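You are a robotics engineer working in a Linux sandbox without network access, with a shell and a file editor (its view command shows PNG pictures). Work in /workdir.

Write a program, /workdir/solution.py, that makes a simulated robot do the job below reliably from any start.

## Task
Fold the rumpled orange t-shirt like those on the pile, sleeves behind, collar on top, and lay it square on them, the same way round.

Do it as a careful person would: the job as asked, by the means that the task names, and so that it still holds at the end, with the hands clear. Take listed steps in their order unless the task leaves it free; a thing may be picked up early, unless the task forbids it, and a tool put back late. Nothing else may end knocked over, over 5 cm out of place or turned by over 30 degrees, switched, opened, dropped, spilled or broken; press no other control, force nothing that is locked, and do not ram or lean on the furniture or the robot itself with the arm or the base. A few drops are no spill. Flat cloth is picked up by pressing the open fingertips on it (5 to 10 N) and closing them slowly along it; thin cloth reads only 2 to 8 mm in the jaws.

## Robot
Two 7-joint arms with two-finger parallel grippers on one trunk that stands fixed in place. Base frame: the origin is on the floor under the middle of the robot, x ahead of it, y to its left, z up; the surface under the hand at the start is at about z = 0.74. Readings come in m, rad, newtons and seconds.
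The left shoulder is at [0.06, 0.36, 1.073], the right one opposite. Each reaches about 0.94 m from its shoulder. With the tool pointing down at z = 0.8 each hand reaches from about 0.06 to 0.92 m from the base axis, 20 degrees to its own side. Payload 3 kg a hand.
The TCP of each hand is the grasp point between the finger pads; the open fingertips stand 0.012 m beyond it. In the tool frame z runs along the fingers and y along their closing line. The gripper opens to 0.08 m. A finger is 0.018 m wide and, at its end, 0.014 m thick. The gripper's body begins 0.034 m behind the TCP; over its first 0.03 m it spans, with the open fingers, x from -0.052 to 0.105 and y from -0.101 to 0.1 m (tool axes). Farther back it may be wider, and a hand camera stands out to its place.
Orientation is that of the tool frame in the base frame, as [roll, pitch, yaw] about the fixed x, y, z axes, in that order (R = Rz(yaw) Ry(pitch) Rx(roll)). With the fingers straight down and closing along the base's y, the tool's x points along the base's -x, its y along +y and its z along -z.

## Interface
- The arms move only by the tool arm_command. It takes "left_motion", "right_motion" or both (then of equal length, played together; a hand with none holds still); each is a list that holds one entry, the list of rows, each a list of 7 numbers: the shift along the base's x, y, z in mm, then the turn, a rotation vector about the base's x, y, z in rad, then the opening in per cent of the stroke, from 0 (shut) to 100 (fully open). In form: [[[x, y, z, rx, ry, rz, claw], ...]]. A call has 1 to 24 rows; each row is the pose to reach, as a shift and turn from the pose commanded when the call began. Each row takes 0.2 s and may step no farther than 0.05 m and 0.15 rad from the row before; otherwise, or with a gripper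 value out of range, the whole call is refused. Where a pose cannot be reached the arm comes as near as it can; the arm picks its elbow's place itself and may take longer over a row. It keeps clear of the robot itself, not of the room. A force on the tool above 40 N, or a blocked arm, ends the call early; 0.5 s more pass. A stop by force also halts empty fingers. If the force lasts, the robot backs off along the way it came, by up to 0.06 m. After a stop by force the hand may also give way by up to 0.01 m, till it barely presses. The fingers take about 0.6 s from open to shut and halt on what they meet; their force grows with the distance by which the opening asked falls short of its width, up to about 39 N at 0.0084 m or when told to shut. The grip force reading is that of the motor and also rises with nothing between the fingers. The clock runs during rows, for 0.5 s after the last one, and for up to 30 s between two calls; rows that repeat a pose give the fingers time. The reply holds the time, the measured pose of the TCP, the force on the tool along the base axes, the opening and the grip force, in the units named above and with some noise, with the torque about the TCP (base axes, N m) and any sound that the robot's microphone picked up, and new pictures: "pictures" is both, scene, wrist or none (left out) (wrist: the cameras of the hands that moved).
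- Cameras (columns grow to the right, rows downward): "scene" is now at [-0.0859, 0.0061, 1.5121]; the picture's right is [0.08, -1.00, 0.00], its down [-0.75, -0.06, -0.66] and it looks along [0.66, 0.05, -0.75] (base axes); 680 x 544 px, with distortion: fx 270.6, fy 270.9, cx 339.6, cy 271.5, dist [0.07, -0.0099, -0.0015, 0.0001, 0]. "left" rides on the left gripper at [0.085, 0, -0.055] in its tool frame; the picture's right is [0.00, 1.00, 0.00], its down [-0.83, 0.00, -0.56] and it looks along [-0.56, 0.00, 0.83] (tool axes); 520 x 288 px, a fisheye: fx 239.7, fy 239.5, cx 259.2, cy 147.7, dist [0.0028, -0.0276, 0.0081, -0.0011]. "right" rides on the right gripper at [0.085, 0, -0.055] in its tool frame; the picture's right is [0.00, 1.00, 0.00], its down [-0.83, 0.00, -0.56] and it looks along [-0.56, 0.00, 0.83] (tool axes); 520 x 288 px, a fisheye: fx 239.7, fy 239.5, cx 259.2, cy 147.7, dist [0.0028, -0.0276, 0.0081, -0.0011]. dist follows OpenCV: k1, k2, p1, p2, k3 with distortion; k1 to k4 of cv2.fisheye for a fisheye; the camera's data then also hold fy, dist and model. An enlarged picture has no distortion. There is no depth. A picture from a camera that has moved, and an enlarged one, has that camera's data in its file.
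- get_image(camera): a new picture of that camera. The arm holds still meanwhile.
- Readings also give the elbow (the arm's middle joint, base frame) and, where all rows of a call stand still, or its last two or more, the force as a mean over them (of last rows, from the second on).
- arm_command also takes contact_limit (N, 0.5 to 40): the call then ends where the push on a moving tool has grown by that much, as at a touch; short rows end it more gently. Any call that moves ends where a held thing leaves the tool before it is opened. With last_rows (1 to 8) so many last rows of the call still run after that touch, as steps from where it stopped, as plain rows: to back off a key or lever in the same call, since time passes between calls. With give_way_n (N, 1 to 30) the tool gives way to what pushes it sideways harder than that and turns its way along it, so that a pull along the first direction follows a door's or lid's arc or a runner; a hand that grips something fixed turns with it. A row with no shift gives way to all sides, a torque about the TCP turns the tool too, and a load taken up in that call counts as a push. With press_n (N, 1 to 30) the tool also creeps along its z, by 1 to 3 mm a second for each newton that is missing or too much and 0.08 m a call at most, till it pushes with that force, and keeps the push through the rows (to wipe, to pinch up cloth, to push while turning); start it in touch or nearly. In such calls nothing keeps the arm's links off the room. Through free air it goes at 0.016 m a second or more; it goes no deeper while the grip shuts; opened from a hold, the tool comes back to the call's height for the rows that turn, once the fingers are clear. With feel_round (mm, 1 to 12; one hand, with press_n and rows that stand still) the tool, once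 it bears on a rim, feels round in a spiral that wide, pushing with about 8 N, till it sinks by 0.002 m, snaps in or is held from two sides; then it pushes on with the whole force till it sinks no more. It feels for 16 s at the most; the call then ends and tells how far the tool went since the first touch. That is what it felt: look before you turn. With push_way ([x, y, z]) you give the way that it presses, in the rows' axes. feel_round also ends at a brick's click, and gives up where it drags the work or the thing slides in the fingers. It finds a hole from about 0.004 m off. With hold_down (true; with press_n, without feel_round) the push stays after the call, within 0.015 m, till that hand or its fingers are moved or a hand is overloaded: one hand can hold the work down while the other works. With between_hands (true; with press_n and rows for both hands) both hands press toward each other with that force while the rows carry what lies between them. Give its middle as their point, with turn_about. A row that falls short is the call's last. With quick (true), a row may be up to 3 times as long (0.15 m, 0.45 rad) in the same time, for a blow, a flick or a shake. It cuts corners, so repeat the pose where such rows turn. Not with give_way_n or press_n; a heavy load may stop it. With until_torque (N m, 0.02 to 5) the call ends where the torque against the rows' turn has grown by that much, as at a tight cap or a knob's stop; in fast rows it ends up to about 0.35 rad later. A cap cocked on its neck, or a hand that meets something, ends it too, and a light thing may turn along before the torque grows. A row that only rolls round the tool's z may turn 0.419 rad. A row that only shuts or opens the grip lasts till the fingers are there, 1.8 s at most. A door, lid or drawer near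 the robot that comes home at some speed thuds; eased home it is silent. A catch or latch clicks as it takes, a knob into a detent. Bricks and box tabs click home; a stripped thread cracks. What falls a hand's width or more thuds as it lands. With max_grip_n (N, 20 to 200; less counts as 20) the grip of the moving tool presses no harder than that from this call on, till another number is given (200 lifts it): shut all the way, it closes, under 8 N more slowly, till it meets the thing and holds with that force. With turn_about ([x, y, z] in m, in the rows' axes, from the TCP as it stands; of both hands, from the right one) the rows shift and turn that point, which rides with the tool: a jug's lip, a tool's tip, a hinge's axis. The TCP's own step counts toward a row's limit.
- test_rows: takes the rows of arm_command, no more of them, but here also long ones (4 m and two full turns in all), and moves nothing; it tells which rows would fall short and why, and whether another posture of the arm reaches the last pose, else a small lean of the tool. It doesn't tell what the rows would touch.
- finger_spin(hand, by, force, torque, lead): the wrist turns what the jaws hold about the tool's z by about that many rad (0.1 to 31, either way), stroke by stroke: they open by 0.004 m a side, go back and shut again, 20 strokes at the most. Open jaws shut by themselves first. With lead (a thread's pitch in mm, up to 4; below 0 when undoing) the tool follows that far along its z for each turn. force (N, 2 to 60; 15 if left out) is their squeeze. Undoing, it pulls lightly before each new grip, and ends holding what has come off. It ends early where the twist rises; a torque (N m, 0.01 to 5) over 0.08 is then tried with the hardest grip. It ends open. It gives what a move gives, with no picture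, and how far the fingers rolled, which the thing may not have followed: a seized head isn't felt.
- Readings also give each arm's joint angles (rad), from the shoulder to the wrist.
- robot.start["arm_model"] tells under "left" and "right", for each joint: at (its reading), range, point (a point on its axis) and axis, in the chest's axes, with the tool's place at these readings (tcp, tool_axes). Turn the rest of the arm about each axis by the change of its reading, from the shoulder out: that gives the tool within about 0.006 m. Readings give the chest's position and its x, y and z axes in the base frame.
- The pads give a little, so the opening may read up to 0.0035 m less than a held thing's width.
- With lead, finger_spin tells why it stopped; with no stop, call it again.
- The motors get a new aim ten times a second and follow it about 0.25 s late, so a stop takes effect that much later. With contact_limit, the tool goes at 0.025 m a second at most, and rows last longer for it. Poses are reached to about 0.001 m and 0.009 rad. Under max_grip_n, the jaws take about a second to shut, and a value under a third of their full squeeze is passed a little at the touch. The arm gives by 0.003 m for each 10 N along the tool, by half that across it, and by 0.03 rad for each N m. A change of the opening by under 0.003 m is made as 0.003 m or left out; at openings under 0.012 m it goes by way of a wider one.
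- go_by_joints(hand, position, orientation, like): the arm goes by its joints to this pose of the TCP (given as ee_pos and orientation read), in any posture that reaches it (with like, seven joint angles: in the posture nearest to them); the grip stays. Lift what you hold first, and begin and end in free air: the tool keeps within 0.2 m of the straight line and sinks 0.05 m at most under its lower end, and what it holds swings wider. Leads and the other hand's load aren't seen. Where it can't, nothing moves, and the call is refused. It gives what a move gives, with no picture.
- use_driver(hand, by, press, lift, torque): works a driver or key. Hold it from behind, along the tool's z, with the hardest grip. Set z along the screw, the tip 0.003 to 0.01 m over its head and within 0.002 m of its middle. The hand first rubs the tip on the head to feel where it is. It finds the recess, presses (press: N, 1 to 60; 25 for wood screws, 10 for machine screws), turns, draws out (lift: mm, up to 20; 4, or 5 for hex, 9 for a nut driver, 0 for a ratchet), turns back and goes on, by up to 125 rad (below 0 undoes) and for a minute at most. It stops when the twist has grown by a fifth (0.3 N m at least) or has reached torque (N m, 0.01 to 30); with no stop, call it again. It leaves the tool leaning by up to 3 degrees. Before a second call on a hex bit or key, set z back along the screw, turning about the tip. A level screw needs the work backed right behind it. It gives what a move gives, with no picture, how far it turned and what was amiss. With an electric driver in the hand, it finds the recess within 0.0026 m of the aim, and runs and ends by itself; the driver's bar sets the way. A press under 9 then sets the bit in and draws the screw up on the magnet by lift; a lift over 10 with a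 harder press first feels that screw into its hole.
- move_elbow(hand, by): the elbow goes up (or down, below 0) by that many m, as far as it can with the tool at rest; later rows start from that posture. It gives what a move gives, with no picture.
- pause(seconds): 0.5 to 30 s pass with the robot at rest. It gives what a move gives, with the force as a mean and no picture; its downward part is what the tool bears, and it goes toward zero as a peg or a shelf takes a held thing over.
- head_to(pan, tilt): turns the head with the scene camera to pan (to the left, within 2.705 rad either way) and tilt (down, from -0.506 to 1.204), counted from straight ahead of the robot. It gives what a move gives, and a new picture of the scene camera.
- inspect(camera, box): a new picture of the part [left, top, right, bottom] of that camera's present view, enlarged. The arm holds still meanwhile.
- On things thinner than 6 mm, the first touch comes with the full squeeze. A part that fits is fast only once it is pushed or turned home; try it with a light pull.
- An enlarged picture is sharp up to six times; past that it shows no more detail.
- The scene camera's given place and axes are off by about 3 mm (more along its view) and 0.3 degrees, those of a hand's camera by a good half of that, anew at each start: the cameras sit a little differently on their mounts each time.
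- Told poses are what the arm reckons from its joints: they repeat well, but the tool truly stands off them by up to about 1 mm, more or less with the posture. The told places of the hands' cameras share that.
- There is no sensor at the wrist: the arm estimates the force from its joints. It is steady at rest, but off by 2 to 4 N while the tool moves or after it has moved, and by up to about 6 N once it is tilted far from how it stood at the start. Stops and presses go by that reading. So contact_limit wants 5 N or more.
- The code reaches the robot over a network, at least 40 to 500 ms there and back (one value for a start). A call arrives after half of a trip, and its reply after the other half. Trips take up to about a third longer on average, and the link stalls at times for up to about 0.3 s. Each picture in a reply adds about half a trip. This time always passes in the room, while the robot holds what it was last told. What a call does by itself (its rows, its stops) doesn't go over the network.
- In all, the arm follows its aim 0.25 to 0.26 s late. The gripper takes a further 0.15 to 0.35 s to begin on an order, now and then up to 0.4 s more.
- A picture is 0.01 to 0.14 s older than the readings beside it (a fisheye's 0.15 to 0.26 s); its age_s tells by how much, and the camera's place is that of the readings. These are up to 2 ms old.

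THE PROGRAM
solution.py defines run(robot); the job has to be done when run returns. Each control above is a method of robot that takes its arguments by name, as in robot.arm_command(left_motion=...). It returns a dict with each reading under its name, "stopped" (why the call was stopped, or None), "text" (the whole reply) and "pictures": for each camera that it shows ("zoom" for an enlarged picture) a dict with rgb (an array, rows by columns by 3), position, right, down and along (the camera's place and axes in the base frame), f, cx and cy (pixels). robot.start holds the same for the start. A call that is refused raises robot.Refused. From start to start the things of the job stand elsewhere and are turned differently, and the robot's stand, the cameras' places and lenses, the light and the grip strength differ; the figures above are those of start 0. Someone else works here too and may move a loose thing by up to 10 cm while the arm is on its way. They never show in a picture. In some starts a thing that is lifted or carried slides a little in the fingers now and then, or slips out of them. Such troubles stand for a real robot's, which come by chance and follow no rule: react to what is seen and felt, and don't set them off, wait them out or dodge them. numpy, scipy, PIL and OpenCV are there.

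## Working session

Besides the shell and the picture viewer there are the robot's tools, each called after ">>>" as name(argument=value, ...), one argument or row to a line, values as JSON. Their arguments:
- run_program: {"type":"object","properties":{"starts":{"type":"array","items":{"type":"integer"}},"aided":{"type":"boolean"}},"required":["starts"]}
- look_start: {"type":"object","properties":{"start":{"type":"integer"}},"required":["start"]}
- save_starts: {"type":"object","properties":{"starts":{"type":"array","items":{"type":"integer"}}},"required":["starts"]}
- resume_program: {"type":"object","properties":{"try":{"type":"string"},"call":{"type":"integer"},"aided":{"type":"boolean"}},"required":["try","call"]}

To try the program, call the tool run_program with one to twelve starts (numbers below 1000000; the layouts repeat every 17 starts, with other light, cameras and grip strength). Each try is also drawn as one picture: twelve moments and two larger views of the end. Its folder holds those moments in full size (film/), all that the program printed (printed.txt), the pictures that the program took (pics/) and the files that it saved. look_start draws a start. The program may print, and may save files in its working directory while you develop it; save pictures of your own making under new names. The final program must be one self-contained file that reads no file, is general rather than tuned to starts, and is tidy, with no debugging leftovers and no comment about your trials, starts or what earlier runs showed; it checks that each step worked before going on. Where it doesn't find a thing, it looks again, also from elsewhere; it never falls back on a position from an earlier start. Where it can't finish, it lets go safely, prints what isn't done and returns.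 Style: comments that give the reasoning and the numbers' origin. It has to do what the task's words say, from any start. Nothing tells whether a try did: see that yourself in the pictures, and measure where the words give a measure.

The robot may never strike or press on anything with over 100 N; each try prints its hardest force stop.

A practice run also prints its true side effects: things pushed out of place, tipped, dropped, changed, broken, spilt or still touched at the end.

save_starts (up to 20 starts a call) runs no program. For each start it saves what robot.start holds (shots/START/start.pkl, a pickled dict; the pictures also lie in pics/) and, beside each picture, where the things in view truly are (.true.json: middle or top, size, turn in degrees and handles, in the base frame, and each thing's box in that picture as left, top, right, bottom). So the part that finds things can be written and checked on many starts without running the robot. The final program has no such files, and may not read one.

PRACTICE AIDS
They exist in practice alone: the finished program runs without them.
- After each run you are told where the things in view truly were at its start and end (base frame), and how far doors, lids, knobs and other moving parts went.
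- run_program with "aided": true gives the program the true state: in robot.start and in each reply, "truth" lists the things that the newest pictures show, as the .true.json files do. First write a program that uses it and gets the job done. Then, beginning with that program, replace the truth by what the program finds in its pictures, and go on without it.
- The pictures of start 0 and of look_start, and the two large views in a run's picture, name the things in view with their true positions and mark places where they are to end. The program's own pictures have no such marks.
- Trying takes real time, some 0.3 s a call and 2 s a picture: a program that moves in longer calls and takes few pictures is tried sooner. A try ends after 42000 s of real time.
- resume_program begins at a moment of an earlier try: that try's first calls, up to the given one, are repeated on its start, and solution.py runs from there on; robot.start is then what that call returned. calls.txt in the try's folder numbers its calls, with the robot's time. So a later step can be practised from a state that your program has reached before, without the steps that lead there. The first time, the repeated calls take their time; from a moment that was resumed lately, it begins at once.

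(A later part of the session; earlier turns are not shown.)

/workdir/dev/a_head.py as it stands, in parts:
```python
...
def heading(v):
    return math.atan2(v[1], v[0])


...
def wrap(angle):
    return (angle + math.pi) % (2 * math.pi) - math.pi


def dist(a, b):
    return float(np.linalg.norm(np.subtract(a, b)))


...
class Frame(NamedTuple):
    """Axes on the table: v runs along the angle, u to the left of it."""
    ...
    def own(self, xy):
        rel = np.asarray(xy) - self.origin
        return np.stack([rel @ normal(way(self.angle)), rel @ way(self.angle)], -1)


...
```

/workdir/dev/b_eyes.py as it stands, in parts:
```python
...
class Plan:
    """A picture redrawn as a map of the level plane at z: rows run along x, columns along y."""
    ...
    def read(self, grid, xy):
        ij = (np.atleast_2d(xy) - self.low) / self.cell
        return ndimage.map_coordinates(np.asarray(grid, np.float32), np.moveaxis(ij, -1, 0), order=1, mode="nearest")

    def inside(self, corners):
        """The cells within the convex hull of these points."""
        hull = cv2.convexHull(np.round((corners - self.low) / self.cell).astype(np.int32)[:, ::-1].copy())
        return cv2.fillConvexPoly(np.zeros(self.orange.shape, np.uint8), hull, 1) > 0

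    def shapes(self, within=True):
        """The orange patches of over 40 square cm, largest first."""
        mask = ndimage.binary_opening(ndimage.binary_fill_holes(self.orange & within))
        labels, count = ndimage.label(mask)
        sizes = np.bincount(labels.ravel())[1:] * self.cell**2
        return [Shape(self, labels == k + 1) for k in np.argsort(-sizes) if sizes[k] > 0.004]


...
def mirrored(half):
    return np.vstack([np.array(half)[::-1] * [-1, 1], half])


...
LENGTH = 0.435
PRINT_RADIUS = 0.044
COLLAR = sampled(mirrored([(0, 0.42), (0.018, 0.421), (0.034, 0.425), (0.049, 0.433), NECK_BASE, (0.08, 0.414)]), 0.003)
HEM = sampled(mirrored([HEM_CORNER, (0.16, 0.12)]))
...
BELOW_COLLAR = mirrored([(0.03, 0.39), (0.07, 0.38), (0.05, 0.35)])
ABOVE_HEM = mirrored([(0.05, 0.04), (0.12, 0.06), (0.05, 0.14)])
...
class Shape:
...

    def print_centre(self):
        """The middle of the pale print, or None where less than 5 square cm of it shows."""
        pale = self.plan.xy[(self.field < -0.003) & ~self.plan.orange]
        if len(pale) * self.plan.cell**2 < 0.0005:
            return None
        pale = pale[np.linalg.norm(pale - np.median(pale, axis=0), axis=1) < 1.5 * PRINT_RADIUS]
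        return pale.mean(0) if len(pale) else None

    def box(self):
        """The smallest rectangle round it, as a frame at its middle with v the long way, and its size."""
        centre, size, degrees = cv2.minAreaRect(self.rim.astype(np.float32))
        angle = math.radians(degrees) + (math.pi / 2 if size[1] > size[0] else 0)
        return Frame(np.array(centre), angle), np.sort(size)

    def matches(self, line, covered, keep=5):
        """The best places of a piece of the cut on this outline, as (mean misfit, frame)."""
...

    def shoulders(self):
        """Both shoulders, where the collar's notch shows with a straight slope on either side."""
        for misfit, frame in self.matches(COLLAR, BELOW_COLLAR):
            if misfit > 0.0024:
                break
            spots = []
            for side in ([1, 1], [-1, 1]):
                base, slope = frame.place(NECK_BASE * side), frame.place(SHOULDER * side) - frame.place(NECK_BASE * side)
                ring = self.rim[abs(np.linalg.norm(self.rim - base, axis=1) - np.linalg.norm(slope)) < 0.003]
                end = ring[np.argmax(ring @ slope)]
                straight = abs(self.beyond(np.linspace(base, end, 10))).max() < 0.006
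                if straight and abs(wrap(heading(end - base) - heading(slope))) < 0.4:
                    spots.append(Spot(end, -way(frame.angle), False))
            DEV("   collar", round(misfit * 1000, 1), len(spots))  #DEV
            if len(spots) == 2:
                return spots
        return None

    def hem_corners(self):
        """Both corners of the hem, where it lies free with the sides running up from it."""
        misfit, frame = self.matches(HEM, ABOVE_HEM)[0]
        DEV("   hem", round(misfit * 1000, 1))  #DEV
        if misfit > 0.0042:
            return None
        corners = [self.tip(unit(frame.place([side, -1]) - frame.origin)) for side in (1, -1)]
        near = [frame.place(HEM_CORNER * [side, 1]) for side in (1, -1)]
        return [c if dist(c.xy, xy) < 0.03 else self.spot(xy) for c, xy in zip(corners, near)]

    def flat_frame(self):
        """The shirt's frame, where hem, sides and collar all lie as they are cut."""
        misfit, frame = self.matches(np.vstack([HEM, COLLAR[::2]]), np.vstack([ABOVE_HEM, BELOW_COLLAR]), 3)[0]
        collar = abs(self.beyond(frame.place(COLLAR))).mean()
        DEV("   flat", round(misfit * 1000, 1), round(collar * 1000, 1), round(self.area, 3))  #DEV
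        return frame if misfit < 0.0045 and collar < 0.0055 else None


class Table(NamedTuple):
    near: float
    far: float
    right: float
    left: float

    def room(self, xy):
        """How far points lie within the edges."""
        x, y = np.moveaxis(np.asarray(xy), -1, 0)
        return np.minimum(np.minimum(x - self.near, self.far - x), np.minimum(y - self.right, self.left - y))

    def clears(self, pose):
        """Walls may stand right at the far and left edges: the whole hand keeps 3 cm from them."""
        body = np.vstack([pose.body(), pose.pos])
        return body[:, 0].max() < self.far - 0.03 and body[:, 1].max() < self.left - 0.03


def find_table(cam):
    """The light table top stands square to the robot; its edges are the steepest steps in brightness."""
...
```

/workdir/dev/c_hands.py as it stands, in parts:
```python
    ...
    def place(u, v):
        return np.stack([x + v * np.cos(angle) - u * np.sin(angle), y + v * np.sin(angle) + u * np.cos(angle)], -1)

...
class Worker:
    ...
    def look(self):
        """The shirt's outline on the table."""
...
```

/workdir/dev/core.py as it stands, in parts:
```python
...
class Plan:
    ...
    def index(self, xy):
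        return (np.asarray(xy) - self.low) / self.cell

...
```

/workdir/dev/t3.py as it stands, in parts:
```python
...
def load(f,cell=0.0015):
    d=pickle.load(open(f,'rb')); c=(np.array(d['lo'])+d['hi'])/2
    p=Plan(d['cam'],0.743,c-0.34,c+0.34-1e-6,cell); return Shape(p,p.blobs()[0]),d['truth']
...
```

View /workdir/pics/b.png

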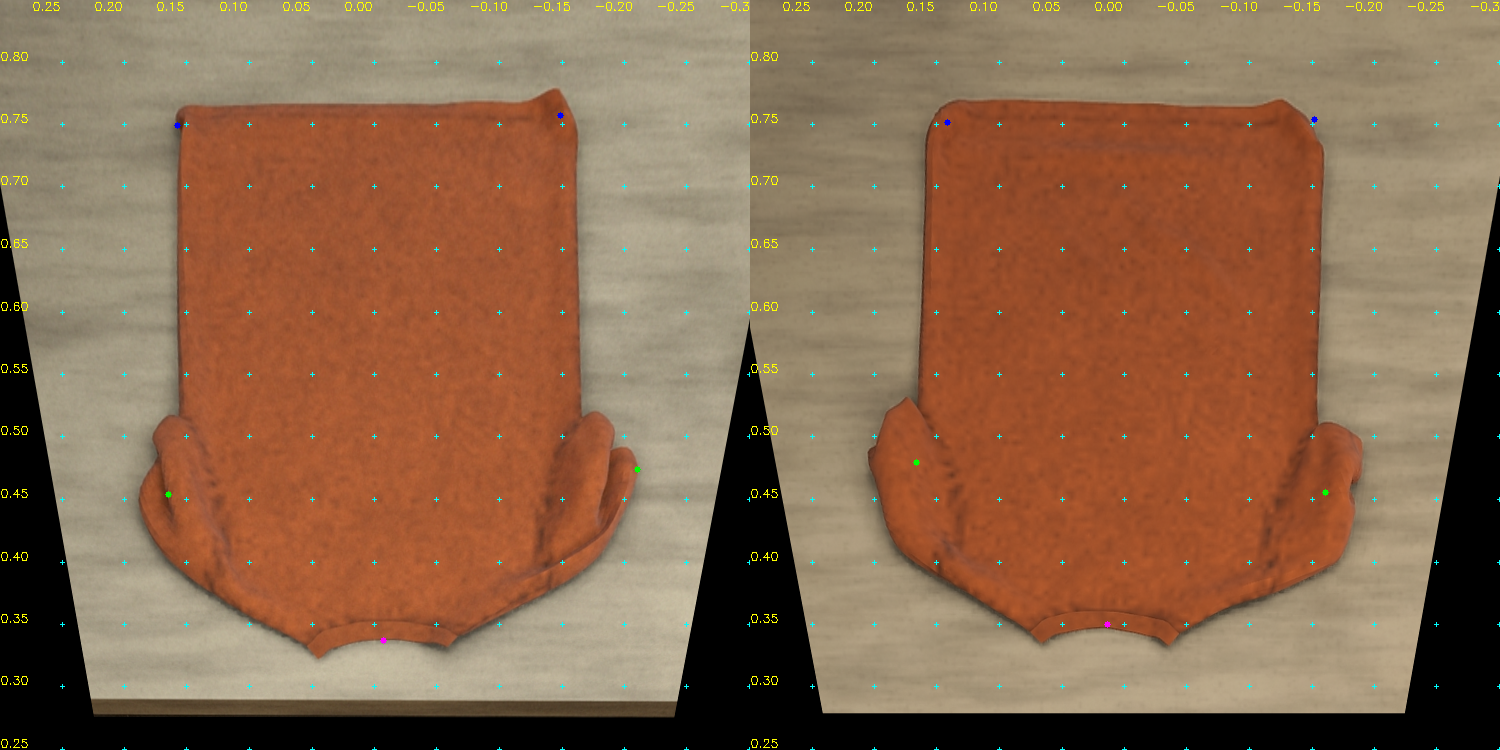

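View /workdir/pics/a.png

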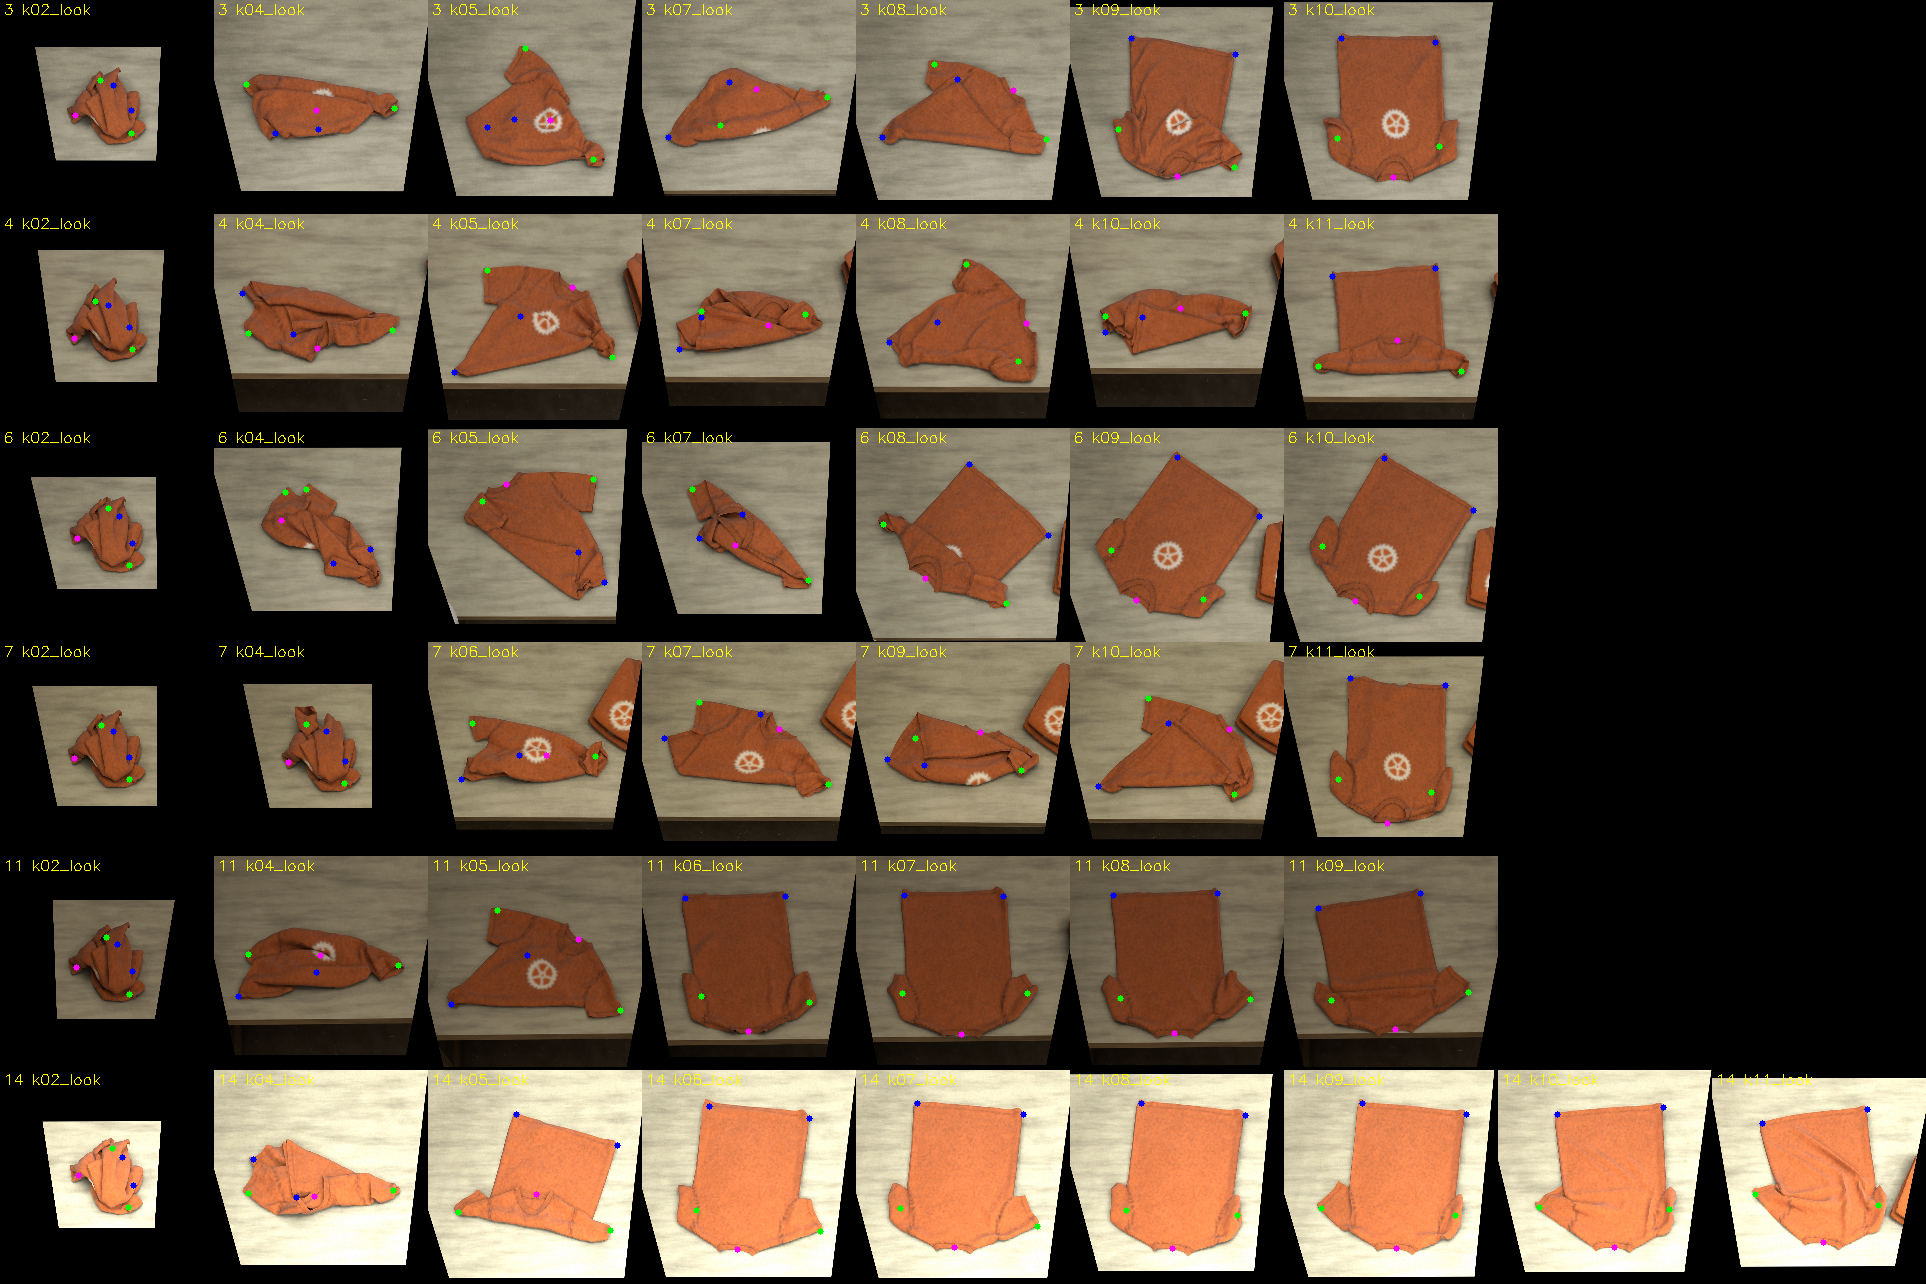

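```bash
cd /workdir; python3 - <<'E'
import pickle,glob
for k,n in [(0,6),(1,6),(5,6),(9,6),(16,6),(11,7),(14,6),(14,8),(3,10),(0,5),(1,5)]:
    d=pickle.load(open(f'runs/014_start{k}/k{n:02d}_look.pkl','rb')); print(k,n,{a:b for a,b in d['truth'].items() if a not in('box','name')})
E
for k in 0 1 2 3 4 5 6 7 9 11 14 16; do grep -h "^folded\|^survey" runs/014_start$k/full.txt | cut -c1-220; done; python3 - <<'E'
import pickle,cv2,numpy as np
rows=[]
for k in (2,0,14,11):
    d=pickle.load(open(f'/workdir/runs/014_start{k}/k01_folded.pkl','rb'))
    rows.append(np.hstack([c['rgb'] for c in d['cams']]))
cv2.imwrite('/workdir/pics/a.png',np.vstack(rows)[...,::-1])
E
```

```text
0 6 {'centre': [0.536, -0.005, 0.745], 'corners': [[0.406, -0.181, 0.752], [0.757, -0.149, 0.751], [0.749, 0.157, 0.748], [0.394, 0.159, 0.747]], 'top_z': 0.773, 'own_corners': [[0.749, 0.157, 0.748], [0.757, -0.149, 0.751], [0.474, -0.211, 0.744], [0.454, 0.164, 0.741]], 'lies_open': 0.91, 'neck': [0.337, -0.008, 0.742]}
1 6 {'centre': [0.532, 0.067, 0.744], 'corners': [[0.727, -0.113, 0.745], [0.762, 0.186, 0.751], [0.416, 0.267, 0.745], [0.374, -0.103, 0.749]], 'top_z': 0.763, 'own_corners': [[0.755, 0.186, 0.744], [0.727, -0.113, 0.745], [0.418, -0.07, 0.741], [0.452, 0.225, 0.741]], 'lies_open': 0.93, 'neck': [0.336, 0.097, 0.742]}
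5 6 {'centre': [0.545, 0.004, 0.745], 'corners': [[0.76, -0.147, 0.746], [0.76, 0.144, 0.748], [0.41, 0.179, 0.744], [0.404, -0.175, 0.745]], 'top_z': 0.77, 'own_corners': [[0.751, 0.141, 0.748], [0.754, -0.152, 0.742], [0.455, -0.161, 0.744], [0.479, 0.166, 0.741]], 'lies_open': 0.92, 'neck': [0.35, 0.013, 0.742]}
9 6 {'centre': [0.542, 0.025, 0.745], 'corners': [[0.41, -0.158, 0.751], [0.765, -0.122, 0.756], [0.765, 0.178, 0.747], [0.405, 0.209, 0.75]], 'top_z': 0.77, 'own_corners': [[0.765, 0.178, 0.747], [0.761, -0.125, 0.745], [0.464, -0.171, 0.741], [0.468, 0.191, 0.741]], 'lies_open': 0.94, 'neck': [0.345, 0.03, 0.742]}
16 6 {'centre': [0.522, 0.047, 0.745], 'corners': [[0.373, -0.125, 0.751], [0.741, -0.106, 0.742], [0.738, 0.185, 0.751], [0.379, 0.226, 0.75]], 'top_z': 0.767, 'own_corners': [[0.731, 0.188, 0.745], [0.737, -0.104, 0.75], [0.434, -0.107, 0.744], [0.438, 0.195, 0.741]], 'lies_open': 0.91, 'neck': [0.325, 0.057, 0.742]}
11 7 {'centre': [0.59, -0.008, 0.744], 'corners': [[0.449, -0.191, 0.745], [0.815, -0.141, 0.747], [0.809, 0.156, 0.749], [0.446, 0.168, 0.746]], 'top_z': 0.764, 'own_corners': [[0.809, 0.156, 0.749], [0.806, -0.14, 0.742], [0.513, -0.213, 0.741], [0.514, 0.162, 0.741]], 'lies_open': 0.95, 'neck': [0.392, -0.014, 0.742]}
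14 6 {'centre': [0.552, 0.099, 0.744], 'corners': [[0.757, -0.078, 0.748], [0.787, 0.217, 0.76], [0.434, 0.304, 0.748], [0.41, -0.117, 0.745]], 'top_z': 0.761, 'own_corners': [[0.783, 0.217, 0.751], [0.748, -0.082, 0.742], [0.41, -0.117, 0.745], [0.471, 0.257, 0.741]], 'lies_open': 0.95, 'neck': [0.356, 0.132, 0.742]}
14 8 {'centre': [0.553, 0.1, 0.744], 'corners': [[0.756, -0.088, 0.746], [0.79, 0.223, 0.746], [0.44, 0.31, 0.749], [0.379, -0.047, 0.752]], 'top_z': 0.773, 'own_corners': [[0.79, 0.223, 0.746], [0.756, -0.088, 0.746], [0.454, -0.066, 0.741], [0.47, 0.268, 0.741]], 'lies_open': 0.94, 'neck': [0.357, 0.129, 0.742]}
3 10 {'centre': [0.554, 0.064, 0.745], 'corners': [[0.409, -0.122, 0.747], [0.774, -0.068, 0.75], [0.77, 0.218, 0.751], [0.422, 0.249, 0.747]], 'top_z': 0.77, 'own_corners': [[0.759, -0.066, 0.746], [0.77, 0.218, 0.751], [0.469, 0.229, 0.741], [0.447, -0.076, 0.741]], 'lies_open': 0.91, 'neck': [0.352, 0.062, 0.742]}
0 5 {'centre': [0.506, 0.008, 0.746], 'corners': [[0.417, -0.227, 0.742], [0.698, -0.154, 0.749], [0.707, 0.157, 0.742], [0.423, 0.253, 0.752]], 'top_z': 0.762, 'own_corners': [[0.707, 0.157, 0.742], [0.698, -0.154, 0.749], [0.448, -0.23, 0.751], [0.436, 0.247, 0.743]], 'lies_open': 0.72, 'neck': [0.506, 0.008, 0.746]}
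1 5 {'centre': [0.5, 0.074, 0.745], 'corners': [[0.652, -0.132, 0.749], [0.737, 0.174, 0.742], [0.433, 0.329, 0.75], [0.364, -0.126, 0.749]], 'top_z': 0.768, 'own_corners': [[0.737, 0.174, 0.742], [0.652, -0.132, 0.749], [0.402, -0.137, 0.741], [0.433, 0.329, 0.75]], 'lies_open': 0.75, 'neck': [0.489, 0.096, 0.746]}
folded [ 0.525 -0.428] 32.5 [0.176 0.212] top 0.777 print [ 0.002 -0.055] fill 0.936 [([0.529, -0.428], -58.0, 0), ([0.525, -0.43], -61.0, 0)]
survey [ 0.292  0.992 -0.748  0.652] 0.7403 [-0.0005 -0.0003  0.    ]
folded [ 0.409 -0.376] 33.0 [0.177 0.214] top 0.773 print [ 0.001 -0.056] fill 0.937 [([0.411, -0.374], -57.0, 0), ([0.406, -0.375], -59.0, 0)]
survey [ 0.192  0.884 -0.692  0.7  ] 0.7404 [-0.0015 -0.0012  0.    ]
folded [ 0.449 -0.394] -12.9 [0.177 0.213] top 0.772 print [ 0.002 -0.056] fill 0.935 [([0.452, -0.391], -104.0, 0), ([0.45, -0.39], -106.0, 0)]
survey [ 0.24   0.944 -0.748  0.652] 0.7404 [-0.006  -0.0021  0.    ]
folded [ 0.706 -0.418] 17.7 [0.178 0.214] top 0.775 print [ 0.004 -0.056] fill 0.94 [([0.706, -0.412], -74.0, 0), ([0.704, -0.404], -76.0, 0)]
survey [ 0.444  1.148 -0.744  0.66 ] 0.741 [-0.0023 -0.0085  0.    ]
folded [ 0.585 -0.506] -23.0 [0.179 0.213] top 0.769 print [ 0.    -0.056] fill 0.935 [([0.585, -0.509], -113.0, 0), ([0.583, -0.501], -115.0, 0)]
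survey [ 0.24   0.928 -0.84   0.544] 0.7404 [0.0006 0.0012 0.    ]
folded [ 0.464 -0.196] -8.9 [0.175 0.209] top 0.775 print [ 0.001 -0.056] fill 0.937 [([0.465, -0.196], -99.0, 0), ([0.463, -0.198], -102.0, 0)]
survey [ 0.24   0.948 -0.66   0.744] 0.7404 [-0.0011  0.0044  0.    ]
folded [ 0.612 -0.281] -31.7 [0.178 0.214] top 0.776 print [ 0.003 -0.057] fill 0.938 [([0.615, -0.278], -123.0, 0), ([0.614, -0.27], -126.0, 0)]
survey [ 0.288  0.98  -0.644  0.744] 0.7397 [ 0.0049 -0.0062  0.    ]
folded [ 0.459 -0.434] -9.5 [0.178 0.212] top 0.777 print [ 0.001 -0.056] fill 0.936 [([0.461, -0.435], -99.0, 0), ([0.459, -0.437], -102.0, 0)]
survey [ 0.292  0.996 -0.804  0.604] 0.7396 [-0.0018  0.0029  0.    ]
folded [ 0.638 -0.436] 8.1 [0.178 0.215] top 0.778 print [ 0.004 -0.057] fill 0.934 [([0.639, -0.433], -84.0, 0), ([0.639, -0.426], -86.0, 0)]
survey [ 0.396  1.108 -0.896  0.516] 0.7404999999999999 [-0.0092 -0.0083  0.    ]
folded [ 0.456 -0.355] -24.4 [0.178 0.212] top 0.775 print [ 0.002 -0.056] fill 0.939 [([0.458, -0.356], -115.0, 0), ([0.456, -0.347], -117.0, 0)]
survey [ 0.24   0.948 -0.76   0.648] 0.7398 [-0.0049  0.0056  0.    ]
folded [ 0.408 -0.427] -29.6 [0.176 0.214] top 0.777 print [ 0.003 -0.056] fill 0.94 [([0.411, -0.428], -121.0, 0), ([0.409, -0.42], -124.0, 0)]
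survey [ 0.192  0.888 -0.884  0.504] 0.7404999999999999 [-0.0015 -0.0089  0.    ]
```

View /workdir/pics/a.png

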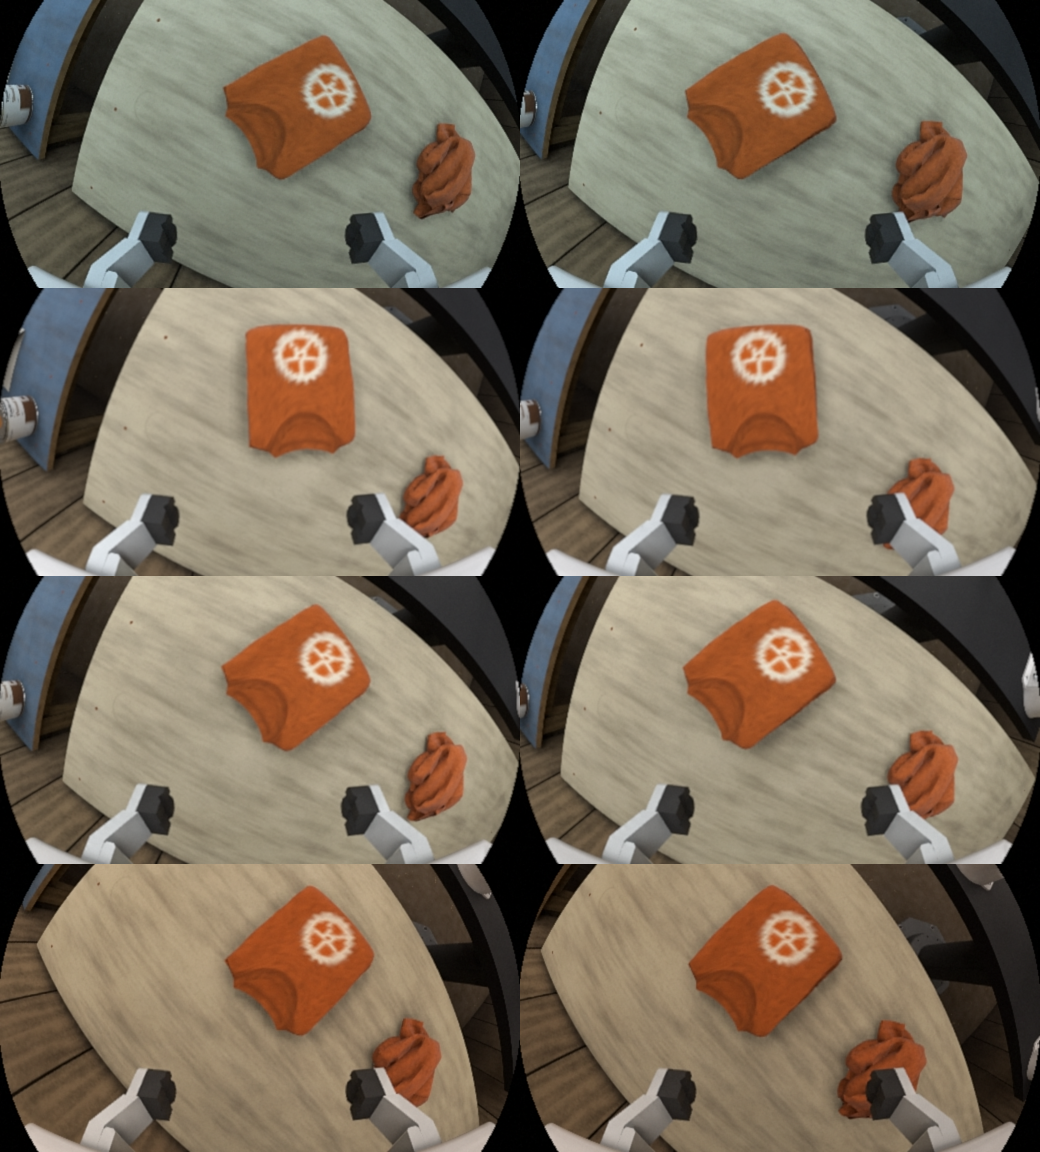

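```bash
cd /workdir; cat shots/0/pics/*scene*.true.json | head -c 2500; echo; cat /tmp/t4.py | head -30; cat dev/build.sh; cat runs/014_start0/calls.txt | cut -c1-100 | tail -45
```

```text
{"time_s": 0.0, "things": [{"name": "orange t-shirt", "centre": [0.578, -0.022, 0.768], "corners": [[0.497, -0.111, 0.753], [0.688, -0.041, 0.751], [0.629, 0.093, 0.747], [0.478, -0.015, 0.778]], "top_z": 0.813, "own_corners": [[0.558, -0.084, 0.742], [0.646, -0.058, 0.742], [0.674, -0.029, 0.741], [0.494, -0.064, 0.741]], "lies_open": 0.2, "neck": [0.601, 0.077, 0.742], "box": [330, 251, 387, 298]}, {"name": "folded orange t-shirt", "centre": [0.529, -0.428, 0.771], "size": [0.189, 0.229, 0.021], "yaw": -58.0, "tilt": 0, "foot_top_z": [0.761, 0.782], "box": [441, 263, 525, 322]}, {"name": "folded orange t-shirt", "centre": [0.525, -0.43, 0.75], "size": [0.189, 0.229, 0.021], "yaw": -61.0, "tilt": 0, "foot_top_z": [0.738, 0.762], "box": [440, 281, 521, 327]}]}
import sys,glob,pickle,re,time,json
exec(open('/workdir/dev/a_head.py').read()+open('/workdir/dev/b_eyes.py').read())
out=[]
def DEV(*a): out.append(' '.join(map(str,a)).strip())
for k in range(17):
    s=pickle.load(open(f'/workdir/shots/{k}/start.pkl','rb')); cam=s['pictures']['scene']; t=find_table(cam)
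    p=Plan(cam,0.745,(t.near-0.03,t.right),(t.far,t.left),0.004)
    print(k,np.round(t,3),[(round(x.area,3),round(x.area/np.prod(x.box()[1]),2),None if x.print_centre() is None else x.print_centre().round(2).tolist()) for x in p.shapes()])
for f in sorted(glob.glob('/workdir/runs/004_*/k*.pkl')):
    if not re.search('rope|two|end',f): continue
    d=pickle.load(open(f,'rb')); c=(np.array(d['lo'])+d['hi'])/2; s=Plan(d['cam'],0.743,c-0.34,c+0.34).shapes()[0]; out.clear(); t0=time.time()
    r=[s.shoulders() is not None,s.hem_corners() is not None,s.flat_frame() is not None]
    if any(r) or len(out)>2: print(f[14:-4],r,out,round(time.time()-t0,1))
#!/bin/bash
cd /workdir/dev
cat a_head.py log.py b_eyes.py c_hands.py d_job.py "$@" > ../solution.py
16 26.6 s arm_command
17 26.9 s get_image
18 30.1 s arm_command
19 31.6 s arm_command
20 33.1 s arm_command
21 35.2 s arm_command
22 36.5 s arm_command
23 42.2 s arm_command
24 43.9 s arm_command
25 50.2 s arm_command
26 50.4 s get_image
27 50.7 s inspect
28 54.8 s arm_command
29 57.0 s arm_command
30 58.6 s arm_command
31 61.2 s arm_command
32 62.6 s arm_command
33 64.9 s arm_command
34 67.5 s arm_command
35 71.8 s arm_command
36 75.9 s arm_command
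37 76.1 s get_image
38 76.4 s inspect
39 80.3 s arm_command
40 81.8 s arm_command
41 83.9 s arm_command
42 85.2 s arm_command
43 90.9 s arm_command
44 92.5 s arm_command
45 97.3 s arm_command
46 97.5 s get_image
47 97.8 s inspect
48 101.2 s arm_command
49 102.7 s arm_command
50 104.8 s arm_command
51 106.2 s arm_command
52 108.8 s arm_command
53 109.7 s arm_command
54 114.0 s arm_command
55 114.2 s get_image
56 114.6 s inspect
57 117.9 s arm_command
58 120.9 s arm_command
59 123.9 s arm_command
60 126.9 s arm_command
```

```bash
cd /workdir; mkdir -p /tmp/w; cat > dev/lib.py <<'E'
# offline access to the current program's perception
import os,sys,pickle,glob,re
os.chdir('/tmp/w')
src=''.join(open('/workdir/dev/'+f).read() for f in ('a_head.py','log.py','b_eyes.py','c_hands.py','d_job.py'))
exec(src,globals())
def DEV(*a):
    if VERBOSE: print(*a)
VERBOSE=True
def load(run,k,n):
    return pickle.load(open(glob.glob(f'/workdir/runs/{run}_start{k}/k{n:02d}_*.pkl')[0],'rb'))
def save(im,name='a'): cv2.imwrite(f'/workdir/pics/{name}.png',np.ascontiguousarray(im[...,::-1]))
E
python3 - <<'E'
import sys; sys.path.insert(0,'/workdir/dev')
from lib import *
rows=[]
for k in (2,0):
    d=load('014',k,1); c=(d['lo']+d['hi'])/2
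    row=[]
    for cam in d['cams']:
        p=Plan(cam,0.778,c-0.16,c+0.16-1e-6,0.0008); im=p.rgb.copy()
        cs,_=cv2.findContours(p.orange.astype(np.uint8),cv2.RETR_LIST,cv2.CHAIN_APPROX_NONE); cv2.drawContours(im,cs,-1,(0,255,0),1)
        for (xy,yaw,_) in d['pile']:
            f=Frame(np.array(xy),math.radians(yaw+90)); q=f.place(mirrored([(1,1),(1,-1)])*[.189/2,.229/2]); ij=((q-p.low)/p.cell)[:,::-1].astype(np.int32)
            cv2.polylines(im,[ij],True,(0,0,255),1)
        row.append(im[::-1,::-1])
    rows.append(np.hstack(row))
save(np.vstack(rows))
E
```

```text
(no output)
```

View /workdir/pics/a.png

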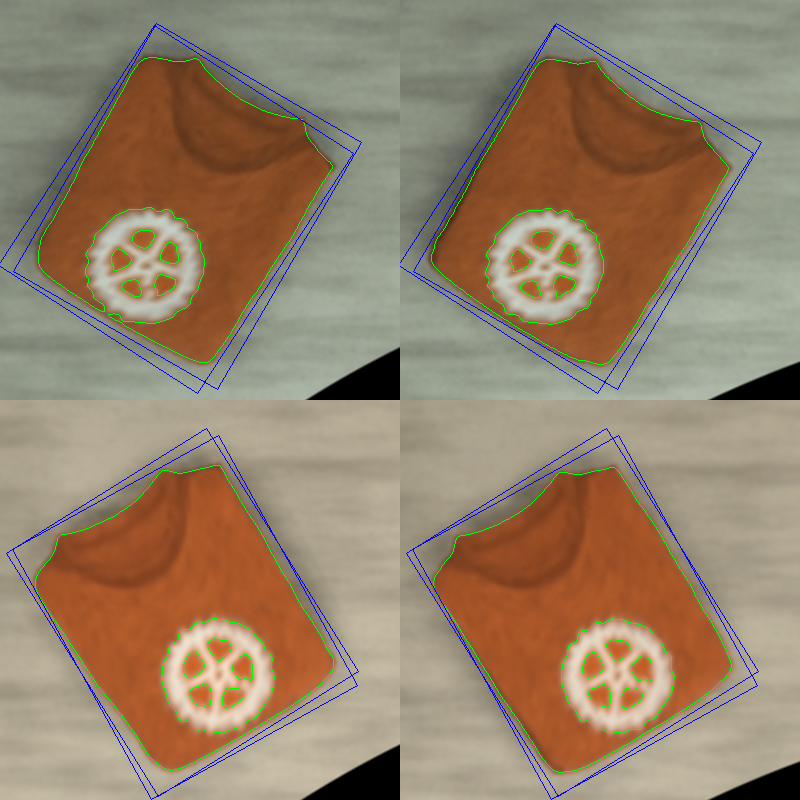

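```bash
cd /workdir; cp -r dev /tmp/dev_014; python3 - <<'E'
import re
p='/workdir/dev/b_eyes.py'; s=open(p).read()
a=s.index('    def print_centre(self):'); b=s.index('    def box(self):')
s=s[:a]+'''    def print_centre(self):
        """The middle of the pale print, or None. It may run over a fold, so the hull bounds it."""
        plan = self.plan
        depth = ndimage.distance_transform_edt(plan.inside(self.rim)) * plan.cell
        labels, count = ndimage.label(~plan.orange & (depth > 0.004), np.ones((3, 3)))
        for label in np.argsort(-np.bincount(labels.ravel())[1:])[:4] + 1:
            patch = labels == label
            holes = ndimage.binary_fill_holes(patch) & ~patch
            # Bare table in a bay of the outline has no cloth within it, as the print has between its spokes.
            if holes.sum() * plan.cell**2 > 0.0002:
                return plan.xy[patch | holes].mean(0)
        return None

'''+s[b:]
a=s.index('    def shoulders(self):'); b=s.index('    def hem_corners(self):')
s=s[:a]+s[b:]
a=s.index('    def flat_frame(self):'); b=s.index('class Table(')
s=s[:a]+'''    def flat_frame(self):
        """The shirt's frame, where the hem and the collar lie as far apart and as square as they are cut."""
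        misfit, hem = self.matches(HEM, ABOVE_HEM)[0]
        for notch, collar in self.matches(COLLAR, BELOW_COLLAR) if misfit < 0.0042 else []:
            neck = collar.place([0, LENGTH])
            u, v = hem.own(neck)
            DEV("   flat", round(misfit * 1000, 1), round(notch * 1000, 1), np.round([u, v, wrap(collar.angle - hem.angle)], 3))  #DEV
            if notch < 0.003 and abs(u) < 0.035 and abs(v - LENGTH) < 0.025 and abs(wrap(collar.angle - hem.angle)) < 0.2:
                return Frame(hem.origin, heading(neck - hem.origin))
        return None


'''+s[b:]
open(p,'w').write(s)
E
python3 - <<'E'
import sys; sys.path.insert(0,'/workdir/dev')
import lib
from lib import *
out=[]
lib.DEV=lambda *a: out.append(' '.join(map(str,a)).strip())
for f in sorted(glob.glob('/workdir/runs/014_*/k*look.pkl')):
    d=pickle.load(open(f,'rb')); p=Plan(d['cam'],0.743,d['lo'],d['hi']); s=p.shapes()[0]; out.clear()
    r=s.flat_frame(); pc=s.print_centre()
    if out or pc is not None: print(f[18:-9],r is not None, None if pc is None else pc.round(2),d['truth']['lies_open'],out[-1:] if r is not None else out[:2])
for f in sorted(glob.glob('/workdir/runs/014_*/k*folded.pkl')):
    d=pickle.load(open(f,'rb')); c=(d['lo']+d['hi'])/2
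    print(f[18:-9],[min(Plan(cam,0.778,c-.22,c+.22).shapes(),key=lambda s:dist(s.centre,c)).print_centre() for cam in d['cams']])
for k in range(17):
    s=pickle.load(open(f'/workdir/shots/{k}/start.pkl','rb')); cam=s['pictures']['scene']; t=find_table(cam)
    p=Plan(cam,0.745,(t.near-0.03,t.right),(t.far,t.left),0.004)
    print(k,[(round(x.area,3),round(x.area/np.prod(x.box()[1]),2),None if x.print_centre() is None else x.print_centre().round(2).tolist()) for x in p.shapes()])
E
```

```text
start0/k04 False [ 0.51 -0.01] 0.45 []
start0/k05 False None 0.72 ['flat 1.3 2.6 [0.175 0.307 0.154]', 'flat 1.3 3.0 [-0.162  0.318 -0.059]']
start0/k06 True None 0.91 ['flat 1.0 1.0 [-0.002  0.442  0.031]']
start0/k07 False None 0.86 ['flat 1.1 1.9 [0.003 0.402 0.137]', 'flat 1.1 3.0 [-0.115  0.385 -0.424]']
start1/k05 False None 0.75 ['flat 1.1 3.1 [-0.161  0.342  0.073]', 'flat 1.1 3.3 [ 0.089 -0.011  3.096]']
start1/k06 True None 0.93 ['flat 1.2 1.2 [-0.003  0.439  0.032]']
start1/k07 False None 0.87 ['flat 1.7 0.9 [-0.018  0.409 -0.161]', 'flat 1.7 2.7 [0.091 0.402 0.274]']
start11/k04 False [0.59 0.  ] 0.43 []
start11/k05 False [0.56 0.  ] 0.66 []
start11/k06 False None 0.87 ['flat 3.1 2.2 [0.139 0.403 0.392]', 'flat 3.1 3.2 [ 0.074 -0.012 -3.129]']
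start11/k07 True None 0.95 ['flat 1.9 1.9 [ 0.006  0.444 -0.051]']
start11/k08 True None 0.94 ['flat 1.6 1.7 [ 0.011  0.442 -0.039]']
start11/k09 True None 0.91 ['flat 1.7 1.0 [ 0.014  0.418 -0.052]']
start14/k05 False None 0.74 ['flat 1.4 2.9 [-0.173  0.341  0.072]', 'flat 1.4 3.2 [ 0.09  -0.011  3.113]']
start14/k06 True None 0.95 ['flat 1.2 1.1 [-0.018  0.445 -0.021]']
start14/k07 True None 0.97 ['flat 1.6 1.2 [-0.01   0.444 -0.004]']
start14/k08 True None 0.94 ['flat 1.0 0.9 [-0.012  0.447 -0.023]']
start14/k09 True None 0.94 ['flat 1.1 1.1 [-0.008  0.443 -0.004]']
start14/k10 True None 0.89 ['flat 1.2 1.1 [-0.02   0.431 -0.134]']
start14/k11 False None 0.81 ['flat 2.0 1.0 [-0.03   0.404 -0.269]', 'flat 2.0 2.3 [0.091 0.401 0.316]']
start16/k05 False None 0.73 ['flat 1.2 2.7 [0.152 0.312 0.074]', 'flat 1.2 3.4 [-0.055  0.331  0.135]']
start16/k06 True None 0.91 ['flat 1.6 1.2 [-0.01   0.439  0.046]']
start16/k07 True None 0.87 ['flat 1.4 1.2 [0.002 0.412 0.114]']
start3/k05 False [0.52 0.04] 0.55 []
start3/k09 False [0.52 0.07] 0.8 ['flat 2.9 2.9 [0.079 0.39  0.408]', 'flat 2.9 3.5 [ 0.037 -0.012  3.136]']
start3/k10 True [0.51 0.05] 0.91 ['flat 2.5 3.0 [0.016 0.44  0.016]']
start4/k05 False [ 0.62 -0.07] 0.63 []
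start4/k11 False None 0.7 ['flat 1.3 2.8 [-0.17   0.307 -0.185]', 'flat 1.3 3.1 [ 0.078 -0.012  3.107]']
start5/k04 False [ 0.49 -0.01] 0.4 []
start5/k05 False None 0.68 ['flat 0.7 2.8 [-0.09   0.303  0.04 ]', 'flat 0.7 2.9 [0.154 0.294 0.117]']
start5/k06 True None 0.92 ['flat 1.9 0.7 [-0.007  0.434  0.006]']
start5/k07 True None 0.88 ['flat 1.8 0.8 [-0.001  0.411  0.016]']
start6/k08 False None 0.75 ['flat 1.9 1.1 [-0.031  0.365 -0.005]', 'flat 1.9 2.9 [0.143 0.305 0.365]']
start6/k09 True [0.5  0.17] 0.94 ['flat 1.0 1.1 [-0.004  0.448  0.025]']
start6/k10 True [0.51 0.16] 0.93 ['flat 1.8 0.9 [-0.005  0.439  0.013]']
start7/k06 False [0.49 0.  ] 0.39 []
start7/k07 False [0.45 0.06] 0.56 []
start7/k11 False [0.51 0.04] 0.86 []
start9/k05 False None 0.69 ['flat 2.4 2.9 [ 0.014 -0.011  3.122]', 'flat 2.4 3.1 [-0.134  0.332  0.023]']
start9/k06 True None 0.94 ['flat 1.5 2.2 [-0.004  0.441  0.039]']
start9/k07 False None 0.87 ['flat 1.6 1.0 [0.026 0.408 0.144]', 'flat 1.6 2.6 [-0.08   0.402 -0.264]']
start0/k01_f [array([ 0.47792732, -0.45665728]), array([ 0.47777377, -0.45636187])]
start1/k01_f [array([ 0.36349597, -0.40587502]), array([ 0.36272342, -0.40459865])]
start11/k01_f [array([ 0.58140763, -0.43985469]), array([ 0.5812507 , -0.43990779])]
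start14/k01_f [array([ 0.40640621, -0.33100383]), array([ 0.40531385, -0.33075961])]
start16/k01_f [array([ 0.36123178, -0.39715386]), array([ 0.3617304 , -0.39655748])]
start2/k01_f [array([ 0.53460845, -0.44868792]), array([ 0.53389455, -0.44844818])]
start3/k01_f [array([ 0.39620202, -0.38098695]), array([ 0.39566839, -0.37947038])]
start4/k01_f [array([ 0.65236397, -0.43115239]), array([ 0.65139947, -0.4311153 ])]
start5/k01_f [array([ 0.53553611, -0.48523627]), array([ 0.53408307, -0.48335453])]
start6/k01_f [array([ 0.41083007, -0.18711066]), array([ 0.40990668, -0.18657108])]
start7/k01_f [array([ 0.56624444, -0.24904055]), array([ 0.56598789, -0.24838105])]
start9/k01_f [array([ 0.40487665, -0.42494648]), array([ 0.40439519, -0.42460448])]
0 [(np.float64(0.045), np.float64(0.94), [0.5, -0.47]), (np.float64(0.03), np.float64(0.73), None)]
1 [(np.float64(0.043), np.float64(0.96), [0.38, -0.42]), (np.float64(0.029), np.float64(0.77), None)]
2 [(np.float64(0.043), np.float64(0.97), [0.55, -0.47]), (np.float64(0.029), np.float64(0.73), None)]
3 [(np.float64(0.043), np.float64(0.96), [0.42, -0.39]), (np.float64(0.029), np.float64(0.76), None)]
4 [(np.float64(0.045), np.float64(0.94), [0.68, -0.44]), (np.float64(0.031), np.float64(0.72), None)]
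5 [(np.float64(0.044), np.float64(0.97), [0.56, -0.5]), (np.float64(0.031), np.float64(0.74), None)]
6 [(np.float64(0.044), np.float64(0.96), [0.43, -0.2]), (np.float64(0.03), np.float64(0.76), None)]
7 [(np.float64(0.043), np.float64(0.96), [0.59, -0.25]), (np.float64(0.03), np.float64(0.74), None)]
8 [(np.float64(0.043), np.float64(0.96), [0.54, -0.41]), (np.float64(0.029), np.float64(0.73), None)]
9 [(np.float64(0.045), np.float64(0.96), [0.43, -0.44]), (np.float64(0.031), np.float64(0.77), None)]
10 [(np.float64(0.044), np.float64(0.97), [0.57, -0.35]), (np.float64(0.031), np.float64(0.71), None)]
11 [(np.float64(0.046), np.float64(0.95), [0.62, -0.45]), (np.float64(0.031), np.float64(0.72), None)]
12 [(np.float64(0.043), np.float64(0.96), [0.49, -0.31]), (np.float64(0.029), np.float64(0.75), None)]
13 [(np.float64(0.042), np.float64(0.96), [0.47, -0.3]), (np.float64(0.028), np.float64(0.77), None)]
14 [(np.float64(0.042), np.float64(0.97), None), (np.float64(0.029), np.float64(0.74), None)]
15 [(np.float64(0.044), np.float64(0.97), [0.47, -0.4]), (np.float64(0.03), np.float64(0.72), None)]
16 [(np.float64(0.043), np.float64(0.96), [0.38, -0.4]), (np.float64(0.029), np.float64(0.75), None)]
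```

```bash
cd /workdir; python3 - <<'E'
p='/workdir/dev/b_eyes.py'; s=open(p).read()
a=s.index('        labels, count = ndimage.label(~plan.orange & (depth'); b=s.index('    def box(self):')
s=s[:a]+'''        labels, _ = ndimage.label(~plan.orange & (depth > 0.004), np.ones((3, 3)))
        for label in np.argsort(-np.bincount(labels.ravel())[1:])[:4] + 1:
            patch = ndimage.binary_fill_holes(labels == label)
            border = ndimage.binary_dilation(patch) & ~patch
            # Cloth borders the print nearly all round; bare table in a bay of the outline has an open side.
            if patch.sum() * plan.cell**2 > PRINT_RADIUS**2 and plan.orange[border].mean() > 0.75:
                return plan.xy[patch].mean(0)
        return None

'''+s[b:]
s=s.replace("if notch < 0.003 and abs(u) < 0.035 and abs(v - LENGTH) < 0.025 and abs(wrap(collar.angle - hem.angle)) < 0.2:",
"if notch < 0.0033 and abs(u) < 0.03 and -0.008 < v - LENGTH < 0.025 and abs(wrap(collar.angle - hem.angle)) < 0.12:")
open(p,'w').write(s)
E
cat > /tmp/t5.py <<'E'
import sys; sys.path.insert(0,'/workdir/dev')
import lib
from lib import *
lib.VERBOSE=False
for f in sorted(glob.glob('/workdir/runs/014_*/k*look.pkl')):
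    d=pickle.load(open(f,'rb')); p=Plan(d['cam'],0.743,d['lo'],d['hi']); s=p.shapes()[0]
    pc=s.print_centre()
    if pc is not None: print(f[18:-9],pc.round(2),end='; ')
for f in sorted(glob.glob('/workdir/runs/014_*/k*folded.pkl')):
    d=pickle.load(open(f,'rb')); c=(d['lo']+d['hi'])/2
    print(f[18:-9],[min(Plan(cam,0.778,c-.22,c+.22).shapes(),key=lambda s:dist(s.centre,c)).print_centre().round(4).tolist() for cam in d['cams']])
for k in range(17):
    s=pickle.load(open(f'/workdir/shots/{k}/start.pkl','rb')); cam=s['pictures']['scene']; t=find_table(cam)
    p=Plan(cam,0.745,(t.near-0.03,t.right),(t.far,t.left),0.004)
    print(k,[None if x.print_centre() is None else x.print_centre().round(2).tolist() for x in p.shapes()],end='; ')
E
python3 /tmp/t5.py
```

```text
start0/k04 [ 0.51 -0.01]; start11/k04 [0.59 0.  ]; start11/k05 [0.56 0.  ]; start3/k05 [0.52 0.04]; start3/k09 [0.52 0.07]; start3/k10 [0.51 0.05]; start4/k05 [ 0.62 -0.07]; start5/k04 [ 0.49 -0.01]; start6/k09 [0.5  0.17]; start6/k10 [0.51 0.16]; start7/k06 [0.49 0.  ]; start7/k07 [0.45 0.06]; start7/k11 [0.51 0.04]; start0/k01_f [[0.4779, -0.4567], [0.4778, -0.4564]]
start1/k01_f [[0.3635, -0.4059], [0.3627, -0.4046]]
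start11/k01_f [[0.5814, -0.4399], [0.5813, -0.4399]]
start14/k01_f [[0.4064, -0.331], [0.4053, -0.3308]]
start16/k01_f [[0.3612, -0.3972], [0.3617, -0.3966]]
start2/k01_f [[0.5346, -0.4487], [0.5339, -0.4484]]
start3/k01_f [[0.3962, -0.381], [0.3957, -0.3795]]
start4/k01_f [[0.6524, -0.4312], [0.6514, -0.4311]]
start5/k01_f [[0.5355, -0.4852], [0.5341, -0.4834]]
start6/k01_f [[0.4108, -0.1871], [0.4099, -0.1866]]
start7/k01_f [[0.5662, -0.249], [0.566, -0.2484]]
start9/k01_f [[0.4049, -0.4249], [0.4044, -0.4246]]
0 [[0.5, -0.47], None]; 1 [[0.38, -0.42], None]; 2 [[0.55, -0.47], None]; 3 [[0.42, -0.39], None]; 4 [[0.68, -0.44], None]; 5 [[0.56, -0.5], None]; 6 [[0.43, -0.2], None]; 7 [[0.59, -0.25], None]; 8 [[0.54, -0.41], None]; 9 [[0.43, -0.44], None]; 10 [[0.57, -0.35], None]; 11 [[0.62, -0.45], None]; 12 [[0.49, -0.31], None]; 13 [[0.47, -0.3], None]; 14 [[0.43, -0.35], None]; 15 [[0.47, -0.4], None]; 16 [[0.38, -0.4], None]; 
```

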